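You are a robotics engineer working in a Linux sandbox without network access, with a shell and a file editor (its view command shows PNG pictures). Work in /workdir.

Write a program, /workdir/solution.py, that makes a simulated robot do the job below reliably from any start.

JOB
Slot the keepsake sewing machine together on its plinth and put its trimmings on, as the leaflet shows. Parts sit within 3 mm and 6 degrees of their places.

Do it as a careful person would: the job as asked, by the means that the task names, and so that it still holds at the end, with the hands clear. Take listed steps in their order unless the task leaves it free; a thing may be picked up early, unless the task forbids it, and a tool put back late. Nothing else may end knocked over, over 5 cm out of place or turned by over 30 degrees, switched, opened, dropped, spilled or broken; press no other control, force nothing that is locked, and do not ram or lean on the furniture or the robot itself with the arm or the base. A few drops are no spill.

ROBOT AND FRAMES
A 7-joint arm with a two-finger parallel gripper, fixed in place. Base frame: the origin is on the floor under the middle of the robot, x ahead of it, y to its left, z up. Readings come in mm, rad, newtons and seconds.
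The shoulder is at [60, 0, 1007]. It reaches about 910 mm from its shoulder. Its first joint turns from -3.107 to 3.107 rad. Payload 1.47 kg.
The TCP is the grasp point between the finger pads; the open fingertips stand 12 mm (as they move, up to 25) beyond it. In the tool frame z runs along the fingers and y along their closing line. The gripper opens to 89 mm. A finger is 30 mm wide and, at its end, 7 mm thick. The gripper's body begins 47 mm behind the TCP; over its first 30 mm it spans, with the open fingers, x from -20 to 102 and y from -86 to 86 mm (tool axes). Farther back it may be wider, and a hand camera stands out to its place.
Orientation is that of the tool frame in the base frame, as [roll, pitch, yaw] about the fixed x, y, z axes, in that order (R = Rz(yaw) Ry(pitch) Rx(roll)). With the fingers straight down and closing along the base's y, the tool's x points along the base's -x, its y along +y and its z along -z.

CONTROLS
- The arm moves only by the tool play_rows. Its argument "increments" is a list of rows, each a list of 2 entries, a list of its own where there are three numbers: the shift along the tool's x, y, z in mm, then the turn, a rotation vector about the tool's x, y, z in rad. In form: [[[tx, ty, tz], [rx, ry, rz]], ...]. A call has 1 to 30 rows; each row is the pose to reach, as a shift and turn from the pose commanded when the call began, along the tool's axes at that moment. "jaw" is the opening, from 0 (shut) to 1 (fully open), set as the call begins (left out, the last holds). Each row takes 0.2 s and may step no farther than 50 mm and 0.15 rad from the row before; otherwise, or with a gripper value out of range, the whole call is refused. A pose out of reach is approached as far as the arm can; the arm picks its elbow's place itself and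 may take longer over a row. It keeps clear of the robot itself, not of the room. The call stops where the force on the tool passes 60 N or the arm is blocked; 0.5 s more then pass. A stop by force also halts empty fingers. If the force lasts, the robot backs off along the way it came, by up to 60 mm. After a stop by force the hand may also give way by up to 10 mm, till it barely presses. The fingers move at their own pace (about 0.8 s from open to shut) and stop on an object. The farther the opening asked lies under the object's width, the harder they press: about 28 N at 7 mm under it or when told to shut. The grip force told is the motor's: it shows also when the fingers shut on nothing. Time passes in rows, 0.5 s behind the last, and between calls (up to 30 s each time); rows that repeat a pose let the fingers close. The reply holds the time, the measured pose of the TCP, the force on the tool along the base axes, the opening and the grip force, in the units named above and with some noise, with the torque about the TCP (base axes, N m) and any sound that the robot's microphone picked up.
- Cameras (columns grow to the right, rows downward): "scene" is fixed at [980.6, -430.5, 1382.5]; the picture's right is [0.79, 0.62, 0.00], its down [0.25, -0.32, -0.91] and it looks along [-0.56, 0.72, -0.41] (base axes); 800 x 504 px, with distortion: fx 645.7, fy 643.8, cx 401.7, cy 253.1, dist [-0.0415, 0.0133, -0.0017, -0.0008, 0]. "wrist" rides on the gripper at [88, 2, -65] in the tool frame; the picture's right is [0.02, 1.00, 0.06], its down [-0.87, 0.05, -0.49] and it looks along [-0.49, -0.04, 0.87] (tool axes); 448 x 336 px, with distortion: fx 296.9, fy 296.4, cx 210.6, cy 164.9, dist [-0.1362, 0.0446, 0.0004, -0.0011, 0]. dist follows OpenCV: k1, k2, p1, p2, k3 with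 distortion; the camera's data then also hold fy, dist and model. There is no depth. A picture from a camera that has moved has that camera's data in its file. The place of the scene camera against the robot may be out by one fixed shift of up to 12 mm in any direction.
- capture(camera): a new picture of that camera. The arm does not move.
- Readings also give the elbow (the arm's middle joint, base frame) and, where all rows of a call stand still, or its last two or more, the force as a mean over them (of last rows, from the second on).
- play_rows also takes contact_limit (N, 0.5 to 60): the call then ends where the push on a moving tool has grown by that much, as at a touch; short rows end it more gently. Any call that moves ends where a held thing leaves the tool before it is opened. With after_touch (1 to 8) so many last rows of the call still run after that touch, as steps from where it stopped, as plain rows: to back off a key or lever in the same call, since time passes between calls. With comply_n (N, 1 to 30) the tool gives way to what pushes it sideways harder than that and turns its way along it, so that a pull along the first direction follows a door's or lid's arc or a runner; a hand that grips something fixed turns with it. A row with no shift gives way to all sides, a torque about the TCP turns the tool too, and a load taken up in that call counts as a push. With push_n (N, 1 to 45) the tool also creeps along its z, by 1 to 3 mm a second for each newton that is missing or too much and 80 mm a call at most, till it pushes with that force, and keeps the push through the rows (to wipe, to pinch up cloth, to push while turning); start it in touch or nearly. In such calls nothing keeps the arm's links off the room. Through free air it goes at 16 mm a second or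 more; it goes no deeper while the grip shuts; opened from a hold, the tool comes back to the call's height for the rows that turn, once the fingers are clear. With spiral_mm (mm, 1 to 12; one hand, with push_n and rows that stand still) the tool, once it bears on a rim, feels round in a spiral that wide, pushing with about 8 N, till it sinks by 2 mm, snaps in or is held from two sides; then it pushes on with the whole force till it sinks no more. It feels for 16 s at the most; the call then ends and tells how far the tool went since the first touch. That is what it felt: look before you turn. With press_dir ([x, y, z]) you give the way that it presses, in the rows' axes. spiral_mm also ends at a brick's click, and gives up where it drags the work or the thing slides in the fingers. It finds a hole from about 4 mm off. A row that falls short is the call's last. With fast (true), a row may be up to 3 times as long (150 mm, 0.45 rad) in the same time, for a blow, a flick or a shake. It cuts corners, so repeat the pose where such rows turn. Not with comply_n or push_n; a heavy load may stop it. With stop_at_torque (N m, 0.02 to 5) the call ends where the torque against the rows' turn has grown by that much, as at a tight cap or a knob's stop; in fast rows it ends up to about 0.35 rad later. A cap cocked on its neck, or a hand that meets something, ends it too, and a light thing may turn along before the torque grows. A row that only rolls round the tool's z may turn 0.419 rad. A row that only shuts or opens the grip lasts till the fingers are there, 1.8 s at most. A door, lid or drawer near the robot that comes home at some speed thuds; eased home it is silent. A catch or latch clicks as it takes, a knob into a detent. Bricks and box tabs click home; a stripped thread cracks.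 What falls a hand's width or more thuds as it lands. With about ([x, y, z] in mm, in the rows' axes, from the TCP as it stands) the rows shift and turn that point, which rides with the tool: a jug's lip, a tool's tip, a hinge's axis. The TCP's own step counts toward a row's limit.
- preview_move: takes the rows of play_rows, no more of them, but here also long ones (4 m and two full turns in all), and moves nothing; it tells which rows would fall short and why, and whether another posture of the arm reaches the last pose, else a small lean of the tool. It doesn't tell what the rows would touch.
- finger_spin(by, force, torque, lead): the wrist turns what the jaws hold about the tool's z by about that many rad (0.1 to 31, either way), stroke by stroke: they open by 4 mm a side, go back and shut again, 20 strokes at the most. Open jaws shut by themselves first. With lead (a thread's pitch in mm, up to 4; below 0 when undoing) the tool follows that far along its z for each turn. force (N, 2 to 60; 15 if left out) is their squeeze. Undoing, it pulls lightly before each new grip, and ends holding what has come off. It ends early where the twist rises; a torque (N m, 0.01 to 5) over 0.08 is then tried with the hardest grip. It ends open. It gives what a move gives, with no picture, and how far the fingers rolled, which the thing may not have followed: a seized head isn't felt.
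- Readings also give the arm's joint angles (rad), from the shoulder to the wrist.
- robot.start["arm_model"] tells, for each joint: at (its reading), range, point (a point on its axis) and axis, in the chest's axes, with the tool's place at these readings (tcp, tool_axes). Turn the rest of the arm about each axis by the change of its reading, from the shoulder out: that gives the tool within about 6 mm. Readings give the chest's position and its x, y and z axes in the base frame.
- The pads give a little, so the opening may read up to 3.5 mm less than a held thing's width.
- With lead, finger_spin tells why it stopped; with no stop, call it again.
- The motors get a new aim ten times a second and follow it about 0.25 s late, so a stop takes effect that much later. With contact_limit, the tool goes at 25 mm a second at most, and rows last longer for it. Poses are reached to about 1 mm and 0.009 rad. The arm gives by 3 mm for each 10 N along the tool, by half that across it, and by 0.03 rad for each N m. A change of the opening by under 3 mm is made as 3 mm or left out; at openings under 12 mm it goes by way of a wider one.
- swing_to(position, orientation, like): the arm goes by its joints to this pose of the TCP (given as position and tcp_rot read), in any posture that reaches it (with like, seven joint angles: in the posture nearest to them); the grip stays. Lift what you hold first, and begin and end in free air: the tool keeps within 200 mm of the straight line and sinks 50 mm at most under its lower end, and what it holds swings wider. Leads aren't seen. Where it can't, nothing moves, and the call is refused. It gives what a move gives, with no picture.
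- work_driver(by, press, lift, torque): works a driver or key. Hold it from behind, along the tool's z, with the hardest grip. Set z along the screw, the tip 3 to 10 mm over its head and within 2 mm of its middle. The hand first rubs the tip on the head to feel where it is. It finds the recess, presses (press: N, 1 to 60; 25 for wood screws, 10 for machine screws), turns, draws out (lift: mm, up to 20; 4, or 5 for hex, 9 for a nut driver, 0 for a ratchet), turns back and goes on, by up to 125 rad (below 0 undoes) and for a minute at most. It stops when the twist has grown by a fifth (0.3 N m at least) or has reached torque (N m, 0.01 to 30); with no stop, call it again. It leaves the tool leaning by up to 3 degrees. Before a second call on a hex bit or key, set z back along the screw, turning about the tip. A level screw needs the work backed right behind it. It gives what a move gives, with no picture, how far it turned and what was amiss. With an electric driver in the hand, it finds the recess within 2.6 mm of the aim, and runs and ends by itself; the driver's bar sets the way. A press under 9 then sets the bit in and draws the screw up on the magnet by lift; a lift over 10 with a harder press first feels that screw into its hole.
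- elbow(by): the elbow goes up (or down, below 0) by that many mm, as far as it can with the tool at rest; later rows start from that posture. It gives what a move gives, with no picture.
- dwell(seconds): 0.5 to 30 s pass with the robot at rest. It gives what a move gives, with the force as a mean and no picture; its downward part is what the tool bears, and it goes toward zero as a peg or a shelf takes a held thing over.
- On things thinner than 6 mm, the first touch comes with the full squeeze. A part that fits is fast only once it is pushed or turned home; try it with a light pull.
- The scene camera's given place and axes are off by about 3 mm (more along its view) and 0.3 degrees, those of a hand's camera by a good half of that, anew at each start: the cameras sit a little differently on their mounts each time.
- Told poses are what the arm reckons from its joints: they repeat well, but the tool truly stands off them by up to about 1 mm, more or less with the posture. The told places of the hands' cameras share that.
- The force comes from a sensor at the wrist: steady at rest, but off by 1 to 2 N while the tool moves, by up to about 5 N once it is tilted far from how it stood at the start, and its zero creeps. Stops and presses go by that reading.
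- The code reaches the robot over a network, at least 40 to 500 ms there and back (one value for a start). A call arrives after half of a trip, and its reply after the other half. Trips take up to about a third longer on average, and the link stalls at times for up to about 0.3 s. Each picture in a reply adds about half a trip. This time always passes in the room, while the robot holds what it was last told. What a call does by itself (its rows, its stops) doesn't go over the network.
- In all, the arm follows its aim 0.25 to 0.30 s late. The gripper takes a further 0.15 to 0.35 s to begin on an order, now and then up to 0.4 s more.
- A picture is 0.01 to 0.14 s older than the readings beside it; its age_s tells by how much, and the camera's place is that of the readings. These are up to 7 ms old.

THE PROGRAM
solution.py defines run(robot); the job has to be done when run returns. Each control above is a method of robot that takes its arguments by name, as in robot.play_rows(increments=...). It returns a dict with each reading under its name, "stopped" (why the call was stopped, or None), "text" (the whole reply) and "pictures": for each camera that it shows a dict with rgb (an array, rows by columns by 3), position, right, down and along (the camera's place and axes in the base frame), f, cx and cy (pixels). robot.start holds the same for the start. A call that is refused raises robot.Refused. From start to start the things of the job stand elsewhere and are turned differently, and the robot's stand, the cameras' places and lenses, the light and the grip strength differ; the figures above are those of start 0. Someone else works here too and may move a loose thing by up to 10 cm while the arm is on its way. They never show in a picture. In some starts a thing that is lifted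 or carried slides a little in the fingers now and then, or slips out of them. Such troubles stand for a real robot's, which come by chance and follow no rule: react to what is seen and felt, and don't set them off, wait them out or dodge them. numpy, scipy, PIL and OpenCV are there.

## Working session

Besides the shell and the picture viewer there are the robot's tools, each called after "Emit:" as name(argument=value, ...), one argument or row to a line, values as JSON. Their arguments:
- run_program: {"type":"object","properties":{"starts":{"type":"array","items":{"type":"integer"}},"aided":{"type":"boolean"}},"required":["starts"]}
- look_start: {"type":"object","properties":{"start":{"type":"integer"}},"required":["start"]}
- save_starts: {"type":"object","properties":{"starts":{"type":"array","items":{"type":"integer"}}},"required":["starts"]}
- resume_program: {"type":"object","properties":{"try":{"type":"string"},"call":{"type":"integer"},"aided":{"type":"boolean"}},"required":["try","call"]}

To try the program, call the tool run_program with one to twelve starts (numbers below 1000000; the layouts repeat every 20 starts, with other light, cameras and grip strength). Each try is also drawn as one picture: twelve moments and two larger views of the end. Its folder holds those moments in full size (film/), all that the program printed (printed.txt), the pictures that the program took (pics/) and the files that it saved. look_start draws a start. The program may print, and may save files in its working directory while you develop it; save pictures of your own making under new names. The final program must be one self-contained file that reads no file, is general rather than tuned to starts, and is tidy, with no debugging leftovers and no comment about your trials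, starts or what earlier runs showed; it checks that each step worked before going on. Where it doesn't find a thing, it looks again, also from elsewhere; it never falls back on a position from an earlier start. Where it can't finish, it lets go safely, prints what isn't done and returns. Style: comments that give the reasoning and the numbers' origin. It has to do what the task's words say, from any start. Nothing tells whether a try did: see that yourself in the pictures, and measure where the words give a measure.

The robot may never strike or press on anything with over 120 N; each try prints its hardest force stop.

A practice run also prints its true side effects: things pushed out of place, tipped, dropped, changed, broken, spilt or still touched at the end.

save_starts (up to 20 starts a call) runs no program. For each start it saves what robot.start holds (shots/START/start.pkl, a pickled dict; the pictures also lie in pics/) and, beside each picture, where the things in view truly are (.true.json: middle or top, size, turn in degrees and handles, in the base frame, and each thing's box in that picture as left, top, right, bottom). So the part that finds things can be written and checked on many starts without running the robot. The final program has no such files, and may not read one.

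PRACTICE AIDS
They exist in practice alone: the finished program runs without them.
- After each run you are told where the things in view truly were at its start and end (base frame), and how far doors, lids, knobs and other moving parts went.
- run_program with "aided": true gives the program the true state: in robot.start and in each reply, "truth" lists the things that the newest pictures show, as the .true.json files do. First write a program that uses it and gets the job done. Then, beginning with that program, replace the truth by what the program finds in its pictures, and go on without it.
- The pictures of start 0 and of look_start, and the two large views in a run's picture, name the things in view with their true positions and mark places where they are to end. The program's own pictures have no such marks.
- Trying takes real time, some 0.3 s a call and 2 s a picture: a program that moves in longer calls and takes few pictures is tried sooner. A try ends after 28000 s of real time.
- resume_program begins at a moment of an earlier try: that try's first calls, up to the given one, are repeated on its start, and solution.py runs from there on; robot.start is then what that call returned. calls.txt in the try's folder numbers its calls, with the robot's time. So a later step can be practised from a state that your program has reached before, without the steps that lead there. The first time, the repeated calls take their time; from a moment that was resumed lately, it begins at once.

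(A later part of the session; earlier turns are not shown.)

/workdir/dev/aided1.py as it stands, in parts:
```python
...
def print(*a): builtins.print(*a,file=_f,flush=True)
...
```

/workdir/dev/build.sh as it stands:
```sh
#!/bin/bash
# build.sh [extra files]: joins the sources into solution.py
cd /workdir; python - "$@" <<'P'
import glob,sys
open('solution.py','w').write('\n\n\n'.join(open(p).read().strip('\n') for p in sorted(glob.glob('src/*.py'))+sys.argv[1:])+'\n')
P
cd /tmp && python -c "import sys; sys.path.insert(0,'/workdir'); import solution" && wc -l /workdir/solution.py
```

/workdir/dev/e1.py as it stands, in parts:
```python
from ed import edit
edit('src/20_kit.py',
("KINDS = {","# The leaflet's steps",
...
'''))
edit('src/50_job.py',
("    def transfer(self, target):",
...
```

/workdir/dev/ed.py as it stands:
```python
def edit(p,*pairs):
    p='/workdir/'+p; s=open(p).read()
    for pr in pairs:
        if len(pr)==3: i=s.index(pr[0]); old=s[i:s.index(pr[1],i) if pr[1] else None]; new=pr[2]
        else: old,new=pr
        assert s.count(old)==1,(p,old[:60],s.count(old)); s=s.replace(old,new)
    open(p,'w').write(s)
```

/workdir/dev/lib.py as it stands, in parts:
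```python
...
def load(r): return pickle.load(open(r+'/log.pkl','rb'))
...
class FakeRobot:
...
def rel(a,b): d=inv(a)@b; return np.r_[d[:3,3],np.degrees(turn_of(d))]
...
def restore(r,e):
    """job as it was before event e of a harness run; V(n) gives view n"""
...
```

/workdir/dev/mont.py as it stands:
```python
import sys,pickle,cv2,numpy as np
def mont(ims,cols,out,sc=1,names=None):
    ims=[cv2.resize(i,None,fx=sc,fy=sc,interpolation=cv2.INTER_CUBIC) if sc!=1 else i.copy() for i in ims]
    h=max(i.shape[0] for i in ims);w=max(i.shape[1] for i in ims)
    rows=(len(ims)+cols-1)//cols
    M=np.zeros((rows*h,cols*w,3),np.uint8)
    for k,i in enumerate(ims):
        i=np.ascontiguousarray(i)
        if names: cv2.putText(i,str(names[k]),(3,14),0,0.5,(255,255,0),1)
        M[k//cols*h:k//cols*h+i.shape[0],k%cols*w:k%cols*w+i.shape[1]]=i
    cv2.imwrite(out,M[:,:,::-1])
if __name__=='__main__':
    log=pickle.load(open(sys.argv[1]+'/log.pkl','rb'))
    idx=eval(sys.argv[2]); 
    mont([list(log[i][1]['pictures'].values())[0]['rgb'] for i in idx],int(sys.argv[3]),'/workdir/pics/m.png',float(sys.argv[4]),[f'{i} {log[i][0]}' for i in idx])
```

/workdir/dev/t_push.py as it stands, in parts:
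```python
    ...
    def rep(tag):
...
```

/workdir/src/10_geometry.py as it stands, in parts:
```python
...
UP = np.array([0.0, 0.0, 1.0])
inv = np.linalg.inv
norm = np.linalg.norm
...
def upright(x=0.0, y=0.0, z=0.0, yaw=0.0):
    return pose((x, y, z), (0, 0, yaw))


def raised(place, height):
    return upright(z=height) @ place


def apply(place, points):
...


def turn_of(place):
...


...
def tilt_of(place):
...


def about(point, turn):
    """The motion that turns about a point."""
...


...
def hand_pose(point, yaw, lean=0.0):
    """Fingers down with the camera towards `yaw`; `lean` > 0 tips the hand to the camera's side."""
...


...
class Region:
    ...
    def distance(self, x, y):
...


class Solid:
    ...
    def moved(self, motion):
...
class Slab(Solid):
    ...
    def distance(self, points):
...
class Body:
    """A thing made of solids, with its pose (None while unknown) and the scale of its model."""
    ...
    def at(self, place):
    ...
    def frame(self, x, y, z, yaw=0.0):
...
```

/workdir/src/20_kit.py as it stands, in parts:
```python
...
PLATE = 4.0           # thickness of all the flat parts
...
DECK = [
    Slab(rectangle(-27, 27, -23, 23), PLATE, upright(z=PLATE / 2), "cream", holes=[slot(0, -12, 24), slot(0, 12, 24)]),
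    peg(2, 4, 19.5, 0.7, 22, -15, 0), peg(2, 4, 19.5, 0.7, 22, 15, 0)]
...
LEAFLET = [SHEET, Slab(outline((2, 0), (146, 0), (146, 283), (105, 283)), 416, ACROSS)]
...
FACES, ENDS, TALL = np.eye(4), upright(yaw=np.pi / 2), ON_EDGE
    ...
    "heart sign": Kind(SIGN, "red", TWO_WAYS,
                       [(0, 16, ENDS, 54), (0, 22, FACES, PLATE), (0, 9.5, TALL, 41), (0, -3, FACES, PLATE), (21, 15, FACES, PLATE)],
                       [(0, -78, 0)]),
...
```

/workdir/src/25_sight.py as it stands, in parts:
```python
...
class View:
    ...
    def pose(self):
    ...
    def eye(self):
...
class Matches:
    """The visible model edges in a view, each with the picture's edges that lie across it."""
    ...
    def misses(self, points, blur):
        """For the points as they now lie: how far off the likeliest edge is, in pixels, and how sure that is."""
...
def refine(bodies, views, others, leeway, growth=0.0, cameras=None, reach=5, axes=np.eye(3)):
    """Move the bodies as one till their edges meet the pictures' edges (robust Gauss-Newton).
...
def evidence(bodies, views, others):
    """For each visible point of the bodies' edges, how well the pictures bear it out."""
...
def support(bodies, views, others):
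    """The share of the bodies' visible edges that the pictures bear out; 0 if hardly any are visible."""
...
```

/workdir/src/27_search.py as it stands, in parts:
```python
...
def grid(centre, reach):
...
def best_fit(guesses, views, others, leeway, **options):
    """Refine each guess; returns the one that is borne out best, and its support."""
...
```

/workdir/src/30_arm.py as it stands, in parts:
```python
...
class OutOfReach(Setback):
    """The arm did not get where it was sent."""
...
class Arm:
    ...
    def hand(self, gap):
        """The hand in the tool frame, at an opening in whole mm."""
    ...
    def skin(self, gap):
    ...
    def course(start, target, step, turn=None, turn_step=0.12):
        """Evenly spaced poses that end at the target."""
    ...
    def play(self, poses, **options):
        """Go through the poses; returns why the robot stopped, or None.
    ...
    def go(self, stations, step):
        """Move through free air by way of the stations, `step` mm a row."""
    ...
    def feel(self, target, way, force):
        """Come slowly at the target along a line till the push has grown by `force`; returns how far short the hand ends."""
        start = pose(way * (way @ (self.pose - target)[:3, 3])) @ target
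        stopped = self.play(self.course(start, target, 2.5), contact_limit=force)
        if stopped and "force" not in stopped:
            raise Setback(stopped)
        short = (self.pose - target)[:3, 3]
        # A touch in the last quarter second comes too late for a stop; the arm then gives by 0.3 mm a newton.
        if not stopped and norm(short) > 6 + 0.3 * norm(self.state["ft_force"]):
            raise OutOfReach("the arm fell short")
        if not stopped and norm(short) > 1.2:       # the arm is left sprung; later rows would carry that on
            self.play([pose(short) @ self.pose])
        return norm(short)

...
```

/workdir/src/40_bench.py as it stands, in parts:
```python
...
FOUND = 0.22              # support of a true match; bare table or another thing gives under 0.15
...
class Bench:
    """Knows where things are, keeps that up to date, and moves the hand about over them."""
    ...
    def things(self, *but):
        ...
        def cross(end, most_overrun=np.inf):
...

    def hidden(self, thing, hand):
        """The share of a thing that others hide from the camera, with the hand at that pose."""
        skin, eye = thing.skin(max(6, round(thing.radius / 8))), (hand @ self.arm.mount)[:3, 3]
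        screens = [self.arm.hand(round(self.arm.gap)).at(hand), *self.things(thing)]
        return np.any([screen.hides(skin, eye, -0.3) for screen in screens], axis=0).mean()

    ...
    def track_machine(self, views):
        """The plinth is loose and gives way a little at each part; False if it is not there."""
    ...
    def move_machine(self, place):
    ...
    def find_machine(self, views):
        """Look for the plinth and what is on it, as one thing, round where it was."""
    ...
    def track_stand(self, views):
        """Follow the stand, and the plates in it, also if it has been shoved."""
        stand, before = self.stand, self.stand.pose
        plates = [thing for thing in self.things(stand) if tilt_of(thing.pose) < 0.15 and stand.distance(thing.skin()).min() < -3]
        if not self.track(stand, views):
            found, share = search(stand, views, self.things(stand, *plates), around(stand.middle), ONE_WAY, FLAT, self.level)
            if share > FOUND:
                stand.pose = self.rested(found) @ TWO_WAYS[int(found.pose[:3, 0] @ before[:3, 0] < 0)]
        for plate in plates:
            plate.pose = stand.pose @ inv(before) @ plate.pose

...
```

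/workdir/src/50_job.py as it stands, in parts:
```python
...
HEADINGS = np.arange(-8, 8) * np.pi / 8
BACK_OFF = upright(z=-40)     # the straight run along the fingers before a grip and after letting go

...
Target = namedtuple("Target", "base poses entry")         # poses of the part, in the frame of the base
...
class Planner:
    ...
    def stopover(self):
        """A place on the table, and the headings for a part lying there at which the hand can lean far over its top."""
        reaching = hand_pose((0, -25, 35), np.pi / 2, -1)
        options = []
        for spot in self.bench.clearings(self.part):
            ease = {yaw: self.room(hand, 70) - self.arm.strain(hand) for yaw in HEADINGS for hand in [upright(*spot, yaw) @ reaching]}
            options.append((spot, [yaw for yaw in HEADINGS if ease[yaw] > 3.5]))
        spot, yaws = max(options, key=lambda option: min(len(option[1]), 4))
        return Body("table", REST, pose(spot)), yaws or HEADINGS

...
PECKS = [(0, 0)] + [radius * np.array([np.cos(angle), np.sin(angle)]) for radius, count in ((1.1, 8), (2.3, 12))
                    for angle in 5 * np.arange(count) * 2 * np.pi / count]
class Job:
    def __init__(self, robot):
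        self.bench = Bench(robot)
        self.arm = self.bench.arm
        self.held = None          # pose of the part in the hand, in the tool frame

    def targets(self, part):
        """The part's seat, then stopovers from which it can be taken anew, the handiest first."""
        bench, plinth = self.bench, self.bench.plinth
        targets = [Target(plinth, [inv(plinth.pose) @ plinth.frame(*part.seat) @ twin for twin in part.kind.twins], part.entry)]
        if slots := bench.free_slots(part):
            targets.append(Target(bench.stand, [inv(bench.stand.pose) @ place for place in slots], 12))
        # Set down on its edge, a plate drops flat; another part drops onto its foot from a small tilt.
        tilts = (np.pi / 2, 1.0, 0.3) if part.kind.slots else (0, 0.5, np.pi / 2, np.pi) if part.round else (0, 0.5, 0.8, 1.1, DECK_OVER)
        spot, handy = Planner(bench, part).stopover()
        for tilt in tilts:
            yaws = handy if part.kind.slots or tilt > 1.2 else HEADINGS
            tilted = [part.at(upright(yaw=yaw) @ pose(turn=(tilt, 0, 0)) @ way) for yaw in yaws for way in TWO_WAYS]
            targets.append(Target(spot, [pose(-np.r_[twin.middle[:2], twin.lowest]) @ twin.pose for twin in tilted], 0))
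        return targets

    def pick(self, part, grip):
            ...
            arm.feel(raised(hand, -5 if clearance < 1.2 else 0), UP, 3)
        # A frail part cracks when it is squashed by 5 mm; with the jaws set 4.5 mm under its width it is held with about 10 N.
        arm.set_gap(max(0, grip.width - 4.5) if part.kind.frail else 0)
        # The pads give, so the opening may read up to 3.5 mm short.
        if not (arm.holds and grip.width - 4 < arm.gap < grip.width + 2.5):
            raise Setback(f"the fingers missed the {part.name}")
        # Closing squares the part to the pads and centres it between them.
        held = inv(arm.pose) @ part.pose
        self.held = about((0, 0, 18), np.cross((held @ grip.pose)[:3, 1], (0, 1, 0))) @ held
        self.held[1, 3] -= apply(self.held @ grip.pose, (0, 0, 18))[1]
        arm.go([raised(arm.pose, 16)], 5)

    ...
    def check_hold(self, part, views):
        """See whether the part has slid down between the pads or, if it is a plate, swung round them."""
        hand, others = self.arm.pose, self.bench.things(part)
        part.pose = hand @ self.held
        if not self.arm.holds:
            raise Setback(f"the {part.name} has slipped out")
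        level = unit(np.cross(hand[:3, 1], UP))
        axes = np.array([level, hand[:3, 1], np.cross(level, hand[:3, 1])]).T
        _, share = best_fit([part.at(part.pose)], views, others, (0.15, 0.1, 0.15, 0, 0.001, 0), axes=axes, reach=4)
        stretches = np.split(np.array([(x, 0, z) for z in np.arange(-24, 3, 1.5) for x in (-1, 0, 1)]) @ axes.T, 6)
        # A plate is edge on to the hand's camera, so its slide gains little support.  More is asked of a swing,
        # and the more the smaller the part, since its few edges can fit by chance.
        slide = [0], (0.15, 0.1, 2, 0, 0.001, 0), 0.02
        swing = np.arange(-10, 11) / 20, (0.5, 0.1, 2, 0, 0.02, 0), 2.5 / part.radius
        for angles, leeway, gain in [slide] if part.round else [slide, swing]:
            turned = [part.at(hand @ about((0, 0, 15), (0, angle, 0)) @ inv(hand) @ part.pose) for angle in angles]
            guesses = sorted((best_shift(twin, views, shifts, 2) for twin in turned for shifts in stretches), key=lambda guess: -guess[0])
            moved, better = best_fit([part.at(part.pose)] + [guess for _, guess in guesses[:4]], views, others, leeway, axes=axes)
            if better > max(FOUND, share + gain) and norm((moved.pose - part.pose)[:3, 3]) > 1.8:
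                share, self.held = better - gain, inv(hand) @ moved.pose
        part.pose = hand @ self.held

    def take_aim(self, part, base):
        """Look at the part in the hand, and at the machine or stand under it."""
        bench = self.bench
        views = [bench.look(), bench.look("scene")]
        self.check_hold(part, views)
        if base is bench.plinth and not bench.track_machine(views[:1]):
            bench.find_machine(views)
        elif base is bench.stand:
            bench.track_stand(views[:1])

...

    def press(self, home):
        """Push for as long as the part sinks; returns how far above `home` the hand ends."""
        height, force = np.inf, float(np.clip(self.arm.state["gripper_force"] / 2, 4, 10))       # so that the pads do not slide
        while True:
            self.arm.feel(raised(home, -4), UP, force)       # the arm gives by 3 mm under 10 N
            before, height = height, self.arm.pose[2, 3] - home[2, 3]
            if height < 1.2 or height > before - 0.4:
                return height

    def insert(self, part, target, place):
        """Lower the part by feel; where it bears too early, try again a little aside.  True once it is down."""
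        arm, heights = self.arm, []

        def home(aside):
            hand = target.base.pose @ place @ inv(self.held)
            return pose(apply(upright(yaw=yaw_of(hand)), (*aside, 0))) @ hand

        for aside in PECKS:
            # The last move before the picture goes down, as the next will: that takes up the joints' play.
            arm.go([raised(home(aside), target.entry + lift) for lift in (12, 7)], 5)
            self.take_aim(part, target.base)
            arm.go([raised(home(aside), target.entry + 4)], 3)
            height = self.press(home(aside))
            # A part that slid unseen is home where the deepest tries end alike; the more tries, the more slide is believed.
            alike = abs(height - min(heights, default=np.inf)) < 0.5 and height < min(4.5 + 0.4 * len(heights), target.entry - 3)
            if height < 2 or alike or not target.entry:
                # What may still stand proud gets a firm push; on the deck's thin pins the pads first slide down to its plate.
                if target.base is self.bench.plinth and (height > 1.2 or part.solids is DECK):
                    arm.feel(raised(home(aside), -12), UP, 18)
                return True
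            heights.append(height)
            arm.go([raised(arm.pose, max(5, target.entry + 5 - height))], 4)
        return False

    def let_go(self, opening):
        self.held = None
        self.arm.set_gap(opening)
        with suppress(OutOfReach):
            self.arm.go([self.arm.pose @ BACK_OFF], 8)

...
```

```bash
cd /workdir/dev; cat > a.py <<'E'
from lib import *
r=sys.argv[1]
E=pickle.load(open('/workdir/runs/'+r+'/events.pkl','rb'))
import lib; L=load('/workdir/runs/'+r); lib.load=lambda r:L
print('fix',rel(np.eye(4),E[1]['fix']['wrist']))
last=None
for e,ev in enumerate(E):
    if ev['tag']!='track_machine' or e>215: continue
    if last is not None and abs(ev['state']['joint angles'][6]-last[0])<.2 and abs(ev['state']['position'][2]-last[1])<25: continue
    last=ev['state']['joint angles'][6],ev['state']['position'][2]
    job,b,V,ev,log=restore(r,e); vs=[V(n) for n in ev['args'][0]][:1]
    t=[t for t in vs[0].rep['truth'] if 'plinth' in t['name']]
    if not t: continue
    c=np.array(t[0]['centre']); R=b.arm.pose[:3,:3]
    b.track_machine(vs); e1=(b.plinth.middle-c)@R
    refine([b.plinth],vs,b.things(b.plinth),(2,2,.05,0,0,.02),reach=8); e2=(b.plinth.middle-c)@R
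    h=vs[0].hand.at(vs[0].hand.pose); h0=h.pose; 
    m=Matches(vs[0],[vs[0].hand],[],3); g,w=m.misses(m.points,1.2); J=m.normals*w[:,None]**.5; px=np.linalg.lstsq(J,g*w**.5,rcond=None)[0]
    print(e,len(b.machine),'q7 %.1f z %.0f'%last,'whole',e1.round(1),'plinth',e2.round(1),'%.2f n%d'%(support([b.plinth],vs,b.things(b.plinth)),len(evidence([b.plinth],vs,b.things(b.plinth)))),'fingers px',px.round(1))
E
python3 a.py 026_start119
```

```text
fix [-2.11 -1.26  5.12 -0.5   0.55  0.54]
5 1 q7 1.5 z 875 whole [ 0.7 -0.9 -1.1] plinth [ 0.7 -0.9 -1.1] 0.71 n365 fingers px [ 0.3 -1.7]
18 2 q7 1.5 z 946 whole [ 0.4 -0.4 -1.2] plinth [ 0.3  0.  -1.1] 0.67 n276 fingers px [ 0.5 -0.4]
20 2 q7 1.5 z 858 whole [ 0.6 -1.3 -2.2] plinth [ 0.5 -1.2 -2.1] 0.57 n262 fingers px [ 0.4 -1.7]
31 3 q7 0.1 z 918 whole [ 0.3 -0.3 -0.8] plinth [ 0.3  0.7 -0.8] 0.59 n148 fingers px [ 0.  -0.9]
40 4 q7 -0.1 z 915 whole [ 1.2 -1.2  0.6] plinth [ 0.9 -0.3  0.6] 0.54 n144 fingers px [-0.5 -0.2]
50 4 q7 1.0 z 942 whole [2.5 4.3 0.4] plinth [2.6 4.3 0.3] 0.47 n201 fingers px [0.2 0.3]
74 4 q7 1.0 z 879 whole [ 0.6 -0.4 -1.2] plinth [-0.1  0.3 -0.4] 0.55 n319 fingers px [ 0.1 -0.5]
89 5 q7 0.0 z 894 whole [ 0.8 -2.5  0. ] plinth [ 0.1 -1.1  0. ] 0.49 n232 fingers px [-0.  -1.1]
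164 6 q7 -0.9 z 909 whole [ 1.8 -1.4 -0.4] plinth [ 0.8  0.  -0.4] 0.68 n227 fingers px [-0.1  0.1]
173 7 q7 -1.8 z 911 whole [ 1.9 -0.9  0. ] plinth [ 1.5 -0.1  0. ] 0.72 n171 fingers px [-0.4 -0. ]
182 8 q7 2.7 z 885 whole [ 0.   0.  -1.1] plinth [ 0.2  0.3 -1.1] 0.54 n428 fingers px [-0.5  0.7]
184 8 q7 2.7 z 808 whole [ 0.5 -0.9 -2.6] plinth [ 0.6 -0.9 -2.6] 0.40 n322 fingers px [-0.7 -0. ]
191 9 q7 -2.6 z 894 whole [ 0.8 -1.4  0.1] plinth [ 0.8 -0.9  0.2] 0.51 n369 fingers px [ 0.2 -1.1]
193 9 q7 -2.4 z 799 whole [ 0.7 -2.5 -0. ] plinth [ 0.8 -2.6 -0. ] 0.45 n225 fingers px [ 0.2 -0.7]
200 10 q7 -0.2 z 876 whole [ 1.5 -1.7  0.2] plinth [ 0.8 -0.3 -0. ] 0.57 n252 fingers px [-0.1 -0.4]
202 10 q7 -0.2 z 805 whole [ 2.3 -2.9 -0.9] plinth [ 1.7 -1.4 -1.1] 0.55 n72 fingers px [-0.1 -0. ]
```

```bash
cd /workdir && ls dev; cat dev/ed.py; sed -n 1,40p dev/t_crush.py
```

```text
a.py
aided1.py
base0.py
build.sh
cal.pkl
cal1.py
cal2.py
cal3.py
col1.py
col2.py
col3.py
col4.py
col5.py
drop.py
e1.py
ed.py
final.py
final_024.py
find1.py
fit1.py
harness.py
hold0.py
hold1.py
hold2.py
hold3.py
id2.py
lay.py
lf1.py
lf2.py
lf3.py
lib.py
mem.py
mont.py
nb.py
o0.txt
o1.txt
odd.sh
over1.py
p1.py
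p2.py
p3.py
p4.py
p5.py
p6.py
pecks.sh
post.py
q1.py
reach1.py
rect.py
rest1.py
resume.py
s106.py
s106b.py
s108.py
s57.py
shape1.py
sit1.py
sit2.py
sp8.py
sp9.py
sum1.py
surv1.py
surv2.py
surv3.py
surv4.py
surv5.py
t_crush.py
t_elbow.py
t_feel.py
t_push.py
th1.py
th2.py
th3.py
tm1.py
v1.py
v2.py
def edit(p,*pairs):
    p='/workdir/'+p; s=open(p).read()
    for pr in pairs:
        if len(pr)==3: i=s.index(pr[0]); old=s[i:s.index(pr[1],i) if pr[1] else None]; new=pr[2]
        else: old,new=pr
        assert s.count(old)==1,(p,old[:60],s.count(old)); s=s.replace(old,new)
    open(p,'w').write(s)
import resource
def run(robot):
    job=Job(robot); b=job.bench; arm=job.arm; b.survey()
    old=arm.set_gap; W=[0]; D=[[99]]
    def graded(g):
        if g: return old(g)
        for d in D[0]:
            old(max(0,W[0]-d)); s=arm.state; c='crack' in s['text']
            print(' d%g:%g/%gN%s'%(d,s['finger_gap'],s['gripper_force'],' CRACK'*c),end='')
            if c: break
            old(W[0]+8)
        print(flush=True); raise Setback('')
    arm.set_gap=graded
    for i,k in ((9,0),(3,1),(4,1),(4,2),(0,5),(2,1)):
        p=b.parts[i]; p.kind=p.kind._replace(pinches=KINDS[p.name].pinches[k:k+1]); P=Planner(b,p)
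        D[0]=[2,3.2,4.5,6,8,99] if i==2 else [99]
        plan=next((x for t in job.targets(p)[2:] if (x:=P.transfer(t))),None)
        if not plan: print(p.name,k,'no plan'); continue
        grip,p.pose=plan; W[0]=grip.width; print(p.name,'%.1f'%W[0],end='')
        try: job.pick(p,grip)
        except Setback as s: job.withdraw()
    for _ in range(40): arm.state=robot.dwell(seconds=1.5)
    print('went on; max RSS MB',resource.getrusage(resource.RUSAGE_SELF).ru_maxrss//1024,resource.getrlimit(resource.RLIMIT_AS),resource.getrlimit(resource.RLIMIT_CPU),resource.getrlimit(resource.RLIMIT_DATA))
```

```bash
cd /workdir && cat dev/resume.py; grep -n "== heart" -A12 runs/026_start118/dbg.txt | cut -c1-120;  grep -n -m1 "== side" -A9 runs/026_start118/dbg.txt | cut -c1-120
```

```text
117:== heart sign t=582 real=657 [ 1.3  1.   0.   1.  -0.2  1.3 -1. ]
118-  [e82 p84] transfer heart sign -> plinth cost 1.7 w52 open58 lean 0.31 room 4.0
119-  [e84 p86] track heart sign True 0.71 err[-0.7 -0.5 -0.6] t0/0
120-  [e83 p86] pick gap 52.0 (15s)
121-  [e85 p88] check_hold  [0.57, 0.59] [ 0.3 -0.1 -1.3 -1.5] err[ 0.3 -0.5 -1.3] t0/0
122-  [e86 p88] track_machine True 0.53 [ 0.2 -0.3  0.3  0.1] err[ 0.7 -1.1 -0.6] t0/0
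123-  [e87 p90] check_hold  [0.52, 0.54] [ 0.6 -0.1 -1.  -1.6] err[ 0.3 -0.4 -1.3] t0/0
124-  [e88 p90] track_machine True 0.45 [ 0.   0.3 -0.3  0.1] err[ 0.8 -0.9 -0.8] t0/0
125-     press -0.1 (7.1, [0, 0, 0]) (-0.1, [0, 0, 0])
126-  [e90 p92] track_machine True 0.43 [ 0.3 -1.3  0.2  0.4] err[ 1.1 -1.1 -0.6] t0/0
127-  [e89 p92] sits True 0.51 [-0.5  0.   0.5 -0.1  0.  -0. ] err[ 1.2 -0.5 -0.5] t0/0
128-  [e91 p96] track_machine True 0.49 [-0.5  0.2  0.3  0.1] err[ 0.6 -0.9 -0.3] t0/0
129-  [e93 p96] track_machine True 0.49 [ 0. -0.  0. -0.] err[ 0.6 -0.9 -0.3] t0/0
15:== side t=64 real=134 [ 1.1  0.7 -0.4  0.9  0.2  1.3  0.4]
16-  [e1 p12] transfer side -> plinth cost 0.0 w4 open14 lean 0.00 room 4.0
17-  [e3 p14] track side True 0.45 err[ 0.2 -0.9 -1. ] t0/0
18-  [e2 p14] pick gap 4.0 (15s)
19-  [e4 p16] check_hold  [0.28, 0.28] [-0.1  0.1 -0.6 -0. ] err[-0.2 -0.3 -0.7] t0/0
20-  [e5 p16] track_machine True 0.81 [-0.  -0.5  0.1 -0. ] err[ 0.  -0.5 -1. ] t0/0
21-  [e6 p18] check_hold  [0.28, 0.28] [ 0.4  0.  -0.6 -0. ] err[-0.4 -0.7 -0.8] t0/0
22-  [e7 p18] track_machine True 0.8 [-0.1  0.5 -0.1 -0. ] err[-0.  -0.  -1.1] t0/0
23-     press 0.4 (8.4, [0, 0, 0]) (-0.1, [-1, 0, 1])
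24-  [e9 p20] track_machine True 0.72 [-0.3 -1.3 -0.1 -0.3] err[-0.3 -0.3 -1.2] t0/0
```

```bash
cd /workdir && python3 - <<'E'
import sys; sys.path.insert(0,'/workdir/dev')
from ed import edit
edit('src/30_arm.py',
("        # A touch in the last quarter second","        return norm(short)","""        if not stopped:
            # Without a stop the arm is left sprung, by nearly a millimetre a newton; later rows would carry that on.
            if norm(short) > 6 + norm(self.state["ft_force"]):
                raise OutOfReach("the arm fell short")
            if abs(way @ short) > 1.2:
                self.play([pose(way * (way @ short)) @ self.pose])
"""))
edit('src/20_kit.py',
("""[(0, 16, ENDS, 54), (0, 22, FACES, PLATE), (0, 9.5, TALL, 41), (0, -3, FACES, PLATE), (21, 15, FACES, PLATE)],""",
"""[(0, 16, ENDS, 54), (0, 22, FACES, PLATE), (0, 20.5, ENDS, 54), (0, 9.5, TALL, 41), (0, -3, FACES, PLATE),
                        (21, 15, FACES, PLATE)],"""))
edit('src/40_bench.py',
("""        plates = [thing for thing in self.things(stand) if tilt_of(thing.pose) < 0.15 and stand.distance(thing.skin()).min() < -3]""",
"""        loose = self.things(stand, self.rest, *self.machine, *self.leaflets)
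        plates = [part for part in loose if part.kind.slots and tilt_of(part.pose) < 0.15 and stand.distance(part.skin()).min() < -3]"""))
edit('src/50_job.py',
("hand_pose((0, -25, 35), np.pi / 2, -1)","hand_pose((0, -25, 35), np.pi / 2, -1.1)"),
("        self.held = None          # pose of the part in the hand, in the tool frame","        self.held = self.taken = None          # pose of the part in the tool frame: now, and as it was picked up"),
("""            targets.append(Target(spot, [pose""","""            if norm((part.middle - spot.middle)[:2]) < 30:       # lying here as it does was of no use
                tilted = [twin for twin in tilted if norm((twin.pose - part.pose)[:3, 2]) > 0.6] or tilted
            targets.append(Target(spot, [pose"""),
("""        arm.go([raised(arm.pose, 16)], 5)""","""        self.taken = self.held
        arm.go([raised(arm.pose, 16)], 5)"""),
("""            turned = [part.at(hand @ about((0, 0, 15), (0, angle, 0)) @ inv(hand) @ part.pose) for angle in angles]""",
"""            turned = [part.at(hand @ about(PINCH, (0, angle, 0)) @ self.held) for angle in angles]"""),
("""            moved, better = best_fit([part.at(part.pose)] + [guess for _, guess in guesses[:4]], views, others, leeway, axes=axes)
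            if better > max(FOUND, share + gain) and norm((moved.pose - part.pose)[:3, 3]) > 1.8:
""","""            moved, better = best_fit([part.at(part.pose)] + [guess for _, guess in guesses[:4]], views, others, leeway, axes=axes)
            risen = (apply(moved.pose @ inv(self.taken), PINCH) - apply(hand, PINCH))[2]       # no push is hard enough for much of that
            if better > max(FOUND, share + gain) and norm((moved.pose - part.pose)[:3, 3]) > 1.8 and risen < 3.5:
"""),
("""        if base is bench.plinth and not bench.track_machine(views[:1]):
            bench.find_machine(views)
        elif base is bench.stand:""","""        if base is bench.plinth:
            if not bench.track_machine(views[:1]):
                bench.find_machine(views)
            if not part.seat[2]:       # the parts on the plinth have play, and being nearer they would outweigh it
                plinth = base.at(base.pose)
                refine([plinth], views[:1], bench.things(base), (2, 2, 0.05, 0, 0, 0.02), reach=8)
                bench.move_machine(plinth.pose)
        elif base is bench.stand:"""),
("        for aside in PECKS:","    def let_go","""        # Aim is taken from low down, unless the machine comes between the camera and the part there.
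        hidden = {lift: self.bench.hidden(part.at(hand @ self.held), hand, part)
                  for lift in (7, 30, 55, 80) for hand in [raised(home((0, 0)), target.entry + lift)]}
        lift = min(lift for lift in hidden if hidden[lift] < hidden[80] + 0.3)
        for aside in PECKS:
            # The last move before the picture goes down, as the next will: that takes up the joints' play.
            arm.go([raised(home(aside), target.entry + lift + more) for more in (5, 0)], 5)
            self.take_aim(part, target.base)
            arm.go([raised(home(aside), target.entry + 4)], 3)
            height = self.press(home(aside), target.entry)
            # The heights may be out by some millimetres.  Where the deepest tries end alike, more and more of an unseen slide is believed.
            doubt = 4 + 0.5 * len(heights) * (abs(height - min(heights, default=np.inf)) < 1)
            if height < min(doubt, target.entry - 3.5) or not target.entry:
                # What may still stand proud gets a firm push; on the deck's thin pins the pads first slide down to its plate.
                if target.base is self.bench.plinth and (height > 1.2 or part.solids is DECK):
                    arm.feel(raised(home(aside), height - 12), UP, 14)
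                return True
            heights.append(height)
            arm.go([raised(arm.pose, max(5, target.entry + 5 - height))], 4)
        return False

"""),
("    def press(self, home):","    def insert","""    def press(self, home, entry):
        \"\"\"Push for as long as the part sinks; returns how far above `home` the hand ends.\"\"\"
        arm, height = self.arm, np.inf
        while True:
            # Under load the hand drifts sideways, so the rim is touched gently.  Deeper in, the pads' hold sets the limit.
            force = 5 if height > entry - 3 else float(np.clip(arm.state["gripper_force"] / 2, 4, 10))
            arm.feel(raised(home, -4), UP, force)
            before, height = height, arm.pose[2, 3] - home[2, 3]
            if height < 1.2 or height > before - 0.4:
                return height

"""),
("BACK_OFF = upright","PINCH = (0, 0, 16)            # about where the pads hold a part, in the tool frame\nBACK_OFF = upright"),
("""        self.held = about((0, 0, 18), np.cross((held @ grip.pose)[:3, 1], (0, 1, 0))) @ held
        self.held[1, 3] -= apply(self.held @ grip.pose, (0, 0, 18))[1]""","""        self.held = about(PINCH, np.cross((held @ grip.pose)[:3, 1], (0, 1, 0))) @ held
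        self.held[1, 3] -= apply(self.held @ grip.pose, PINCH)[1]"""),
)
edit('src/50_job.py',("hand @ about(PINCH, (0, angle, 0)) @ self.held","hand @ about(PINCH, (0, angle, 0)) @ inv(hand) @ part.pose"))
edit('src/40_bench.py',("    def hidden(self, thing, hand):","    def hidden(self, thing, hand, *but):"),("*self.things(thing)]\n        return np.any","*self.things(thing, *but)]\n        return np.any"))
E
cat > dev/mkresume.py <<'E'
"""mkresume.py RUN EVENT: writes resume.py with revive(robot) and prints the call to resume at"""
import pickle,sys,base64,zlib
r='/workdir/runs/'+sys.argv[1]; E=pickle.load(open(r+'/events.pkl','rb')); ev=E[int(sys.argv[2])]
ev['bare']=[e['bare'] for e in E[:int(sys.argv[2])+1] if e.get('bare')][-1]
from lib import *
st=load(r)[0][1]; b=Bench(FakeRobot(st)); ev['tints']={n:c.table_tint for n,c in b.cameras.items()}; ev['start']={k:v for k,v in st.items() if k in('arm_model','chest position')}; ev['home']=b.arm.home
t=ev['state']['time_s']; C=[l.split() for l in open(r+'/calls.txt')]; n=max(int(c[0]) for c in C if c[3]!='capture' and float(c[1])<=t+.6); print('call',n,C[n-1],t)
open('resume.py','w').write('''
import pickle,base64,zlib
def revive(robot):
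    ev=pickle.loads(zlib.decompress(base64.b64decode(%r)))
    robot.start.update(ev['start']); robot.start['pictures']={n:robot.capture(camera=n)['pictures'][n] for n in ('wrist','scene')}
    job=Job(robot); b=job.bench; b.level=ev['level']; job.held=job.taken=ev['held']; b.arm.home=ev['home']
    if job.held is not None: b.arm.asked_gap=0
    for t,p in zip([b.plinth,b.stand,b.rest]+b.parts,ev['poses']): t.pose=p; t.scale=ev['scale']
    for n,c in b.cameras.items(): c.fix=ev['fix'][n]; c.paper=ev['paper']; c.table_tint=ev['tints'][n]
    b.leaflets=[Body('leaflet',LEAFLET,*l) for l in ev['leaflets']]; b.rest.scale=ev['rest']
    g=grid((0,0,0),480); b.bare=g-g[0,0]+ev['bare'][0],np.unpackbits(ev['bare'][1]).reshape(320,320)>0
    b.machine+=[b.parts[i] for i in ev['built']]
    return job
'''%base64.b64encode(zlib.compress(pickle.dumps(ev))))
E
cat > dev/t_peck.py <<'E'

def run(robot):
    job=revive(robot); b=job.bench; arm=job.arm; part=b.parts[len(b.machine)-1]
    twin=min(part.kind.twins,key=lambda w:norm(turn_of(inv(b.plinth.frame(*part.seat)@w)@arm.pose@job.held)))
    def home(d): return b.plinth.frame(*part.seat)@upright(y=d)@twin@inv(job.held)
    for d in (0,1,-1,1.6,-1.6,2.6,-2.6):
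      print('\nd',d,end=': ')
      for f,step in ((4,1.25),(5,2.5),(10,2.5)):
        arm.go([raised(home(d),part.entry+l) for l in (12,7)],5); job.take_aim(part,b.plinth); p0=b.plinth.pose; h0=job.held
        arm.go([raised(home(d),part.entry+4)],3); H=home(d); hs=[np.inf]
        while True:
            T=raised(H,-4); st=arm.play(arm.course(raised(H,arm.pose[2,3]-H[2,3]),T,step),contact_limit=f)
            if not st: arm.play([raised(arm.pose,arm.pose[2,3]-T[2,3])])
            hs.append(round(float(arm.pose[2,3]-H[2,3]),1))
            if hs[-1]<1.2 or hs[-1]>hs[-2]-.4: break
        arm.go([raised(H,part.entry+l) for l in (12,7)],4); job.take_aim(part,b.plinth)
        print(hs[1:],'walk %.1f'%norm((b.plinth.pose-p0)[:2,3]),'SLID'*(job.held is not h0),end=' | ',flush=True)
E
cd dev && python3 mkresume.py 026_start118 6 && ./build.sh dev/resume.py dev/t_peck.py
```

```text
call 52 ['52', '125.9', 's', 'dwell'] 125.9
1932 /workdir/solution.py
```

Emit:
resume_program(
  try="026_start118",
  call=52,
  aided=true,
)

```text
start 118: the program ran to its end; ended at 497 s after 235 calls; force stops 0; side effects: keep side is still touched; picture: runs/030_start118/film.png
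truly, at the start (base frame, mm): slotted plinth middle [262.0, 580.0, 762.0], turned -126.0 degrees; machine side middle [131.0, 726.0, 801.0], turned -29.0 degrees; machine side middle [108.0, 684.0, 801.0], turned -29.0 degrees; pink head plate middle [40.0, 663.0, 773.0], turned 151.0 degrees; hand wheel middle [112.0, 623.0, 776.0], turned 151.0 degrees; heart sign middle [51.0, 598.0, 773.0], turned 151.0 degrees; spool deck middle [409.0, 381.0, 759.0], turned -35.0 degrees; yellow miniature spool middle [309.0, 482.0, 759.0], turned -9.0 degrees; purple miniature spool middle [430.0, 469.0, 759.0], turned 152.0 degrees; pink pincushion middle [340.0, 398.0, 761.0], turned 159.0 degrees; silver thimble middle [425.0, 573.0, 759.0], turned -93.0 degrees; grey rest middle [511.0, 495.0, 757.0], turned -51.0 degrees; keepsake leaflet middle [395.0, 726.0, 894.0], turned -30.0 degrees; grey parts stand middle [88.0, 664.0, 756.0], turned -29.0 degrees
truly, at the end (base frame, mm): slotted plinth middle [266.0, 578.0, 762.0], turned -125.0 degrees; machine side middle [131.0, 726.0, 801.0], turned -29.0 degrees; machine side middle [280.0, 558.0, 819.0], turned -125.0 degrees; pink head plate middle [40.0, 663.0, 773.0], turned 151.0 degrees; hand wheel middle [112.0, 623.0, 776.0], turned 151.0 degrees; heart sign middle [51.0, 598.0, 773.0], turned 151.0 degrees; spool deck middle [409.0, 381.0, 759.0], turned -35.0 degrees; yellow miniature spool middle [309.0, 482.0, 759.0], turned -9.0 degrees; purple miniature spool middle [430.0, 469.0, 759.0], turned 152.0 degrees; pink pincushion middle [340.0, 398.0, 761.0], turned 159.0 degrees; silver thimble middle [425.0, 573.0, 759.0], turned -93.0 degrees; keepsake leaflet middle [395.0, 726.0, 894.0], turned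 -30.0 degrees; grey parts stand middle [88.0, 664.0, 756.0], turned -29.0 degrees; grey rest middle [511.0, 495.0, 757.0], turned -51.0 degrees; leaf spray middle [-15.0, 783.0, 755.0], turned -30.0 degrees; small cream petal ring middle [-88.0, 675.0, 756.0], turned 39.0 degrees

d 0: [0.0] walk 0.3  | [-0.2] walk 0.0  | [7.5, -0.1] walk 1.4  | 
d 1: [9.1, 9.1] walk 1.0  | [7.4, 0.0] walk 2.1  | [10.8, 10.6] walk 1.1  | 
d -1: [-0.0] walk 0.8  | [-0.1] walk 1.4  | [7.4, 0.7] walk 1.5  | 
d 1.6: [10.5, 10.0, 10.2] walk 0.3  | [10.3, 9.3, 7.0, -0.2] walk 1.9  | [10.2, -0.4] walk 2.4  | 
d -1.6: [10.2, 10.3] walk 0.4  | [8.5, 8.8] walk 1.1  | [8.2, -0.6] walk 1.2  | 
d 2.6: [10.4, 10.2] walk 0.2  | [10.4, 10.6] walk 1.0  | [10.1, 10.1] walk 1.1  | 
d -2.6: [10.2, 10.5] walk 0.9  | [10.2, 10.1] walk 0.2  | [10.2, 9.9] walk 1.1  |
```

```bash
cd /workdir
sed -i 's/force = 5 if height > entry - 3 else/force = 5 if height > entry - 2 else/' src/50_job.py && grep -n "force = 5 if" src/50_job.py && cd dev && python3 mkresume.py 026_start118 87 && ./build.sh dev/resume.py dev/t_peck.py
```

```text
277:            force = 5 if height > entry - 2 else float(np.clip(arm.state["gripper_force"] / 2, 4, 10))
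call 314 ['314', '624.2', 's', 'dwell'] 624.2
1932 /workdir/solution.py
```

Emit:
resume_program(
  try="026_start118",
  call=314,
  aided=true,
)

```text
start 118: the program ran to its end; ended at 980 s after 238 calls; force stops 0; side effects: keep sign is still touched; picture: runs/031_start118/film.png
truly, at the start (base frame, mm): slotted plinth middle [262.0, 580.0, 762.0], turned -126.0 degrees; machine side middle [131.0, 726.0, 801.0], turned -29.0 degrees; machine side middle [108.0, 684.0, 801.0], turned -29.0 degrees; pink head plate middle [40.0, 663.0, 773.0], turned 151.0 degrees; hand wheel middle [112.0, 623.0, 776.0], turned 151.0 degrees; heart sign middle [51.0, 598.0, 773.0], turned 151.0 degrees; spool deck middle [409.0, 381.0, 759.0], turned -35.0 degrees; yellow miniature spool middle [309.0, 482.0, 759.0], turned -9.0 degrees; purple miniature spool middle [430.0, 469.0, 759.0], turned 152.0 degrees; pink pincushion middle [340.0, 398.0, 761.0], turned 159.0 degrees; silver thimble middle [425.0, 573.0, 759.0], turned -93.0 degrees; grey rest middle [511.0, 495.0, 757.0], turned -51.0 degrees; keepsake leaflet middle [395.0, 726.0, 894.0], turned -30.0 degrees; grey parts stand middle [88.0, 664.0, 756.0], turned -29.0 degrees
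truly, at the end (base frame, mm): slotted plinth middle [265.0, 576.0, 762.0], turned -122.0 degrees; machine side middle [263.0, 569.0, 801.0], turned -122.0 degrees; machine side middle [283.0, 557.0, 801.0], turned -122.0 degrees; hand wheel middle [242.0, 514.0, 833.0], turned 148.0 degrees; heart sign middle [235.0, 593.0, 792.0], turned -122.0 degrees; spool deck middle [265.0, 550.0, 854.0], turned 58.0 degrees; yellow miniature spool middle [273.0, 563.0, 857.0], turned -19.0 degrees; purple miniature spool middle [257.0, 539.0, 857.0], turned 112.0 degrees; pink pincushion middle [273.0, 639.0, 777.0], turned 154.0 degrees; silver thimble middle [212.0, 542.0, 774.0], turned -156.0 degrees; grey parts stand middle [89.0, 664.0, 756.0], turned -29.0 degrees; keepsake leaflet middle [395.0, 726.0, 894.0], turned -30.0 degrees; grey rest middle [511.0, 495.0, 757.0], turned -51.0 degrees; leaf spray middle [-15.0, 783.0, 755.0], turned -30.0 degrees; small cream petal ring middle [-88.0, 675.0, 756.0], turned 39.0 degrees; small purple petal ring middle [-113.0, 811.0, 757.0], turned 16.0 degrees

d 0: [9.0, 7.7, 7.3, -0.2] walk 0.1  | [-0.3] walk 1.0  | [-0.3] walk 0.3  | 
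d 1: [8.9, 9.3] walk 1.0  | [8.7, 8.6] walk 1.2  | [-0.5] walk 0.9  | 
d -1: [9.4, 9.2] walk 0.2  | [9.0, -0.5] walk 0.6  | [7.1, -0.4] walk 1.1  | 
d 1.6: [8.6, 8.8] walk 2.2  | [9.9, 9.9] walk 0.0  | [7.7, -0.7] walk 2.8  | 
d -1.6: [9.1, 9.2] walk 0.3  | [9.2, 9.3] walk 1.0  | [10.1, 9.7, 9.2, 9.2] walk 1.0  | 
d 2.6: [9.9, 10.1] walk 0.0  | [10.0, 10.0] walk 0.0  | [10.1, 10.1] walk 0.2  | 
d -2.6: [10.0, 10.0] walk 0.0  | [10.1, 10.1] walk 0.3  | [10.0, 10.0] walk 0.1  |
```

```bash
cd /workdir && python3 - <<'E'
import sys; sys.path.insert(0,'/workdir/dev')
from ed import edit
edit('src/50_job.py',
("    def press(self, home, entry):","    def insert","""    def press(self, home):
        \"\"\"Push for as long as the part sinks; returns how far above `home` the hand ends.\"\"\"
        height, force = np.inf, float(np.clip(self.arm.state["gripper_force"] / 2, 4, 10))       # so that the pads do not slide
        while True:
            self.arm.feel(raised(home, -4), UP, force)       # at home, that leaves about 5 N
            before, height = height, self.arm.pose[2, 3] - home[2, 3]
            if height < 1.2 or height > before - 0.4:
                return height

"""),
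("self.press(home(aside), target.entry)","self.press(home(aside))"))
E
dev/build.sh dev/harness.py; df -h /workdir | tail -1
```

```text
1986 /workdir/solution.py
/dev/vda        252G   14G   68G  17% /
```

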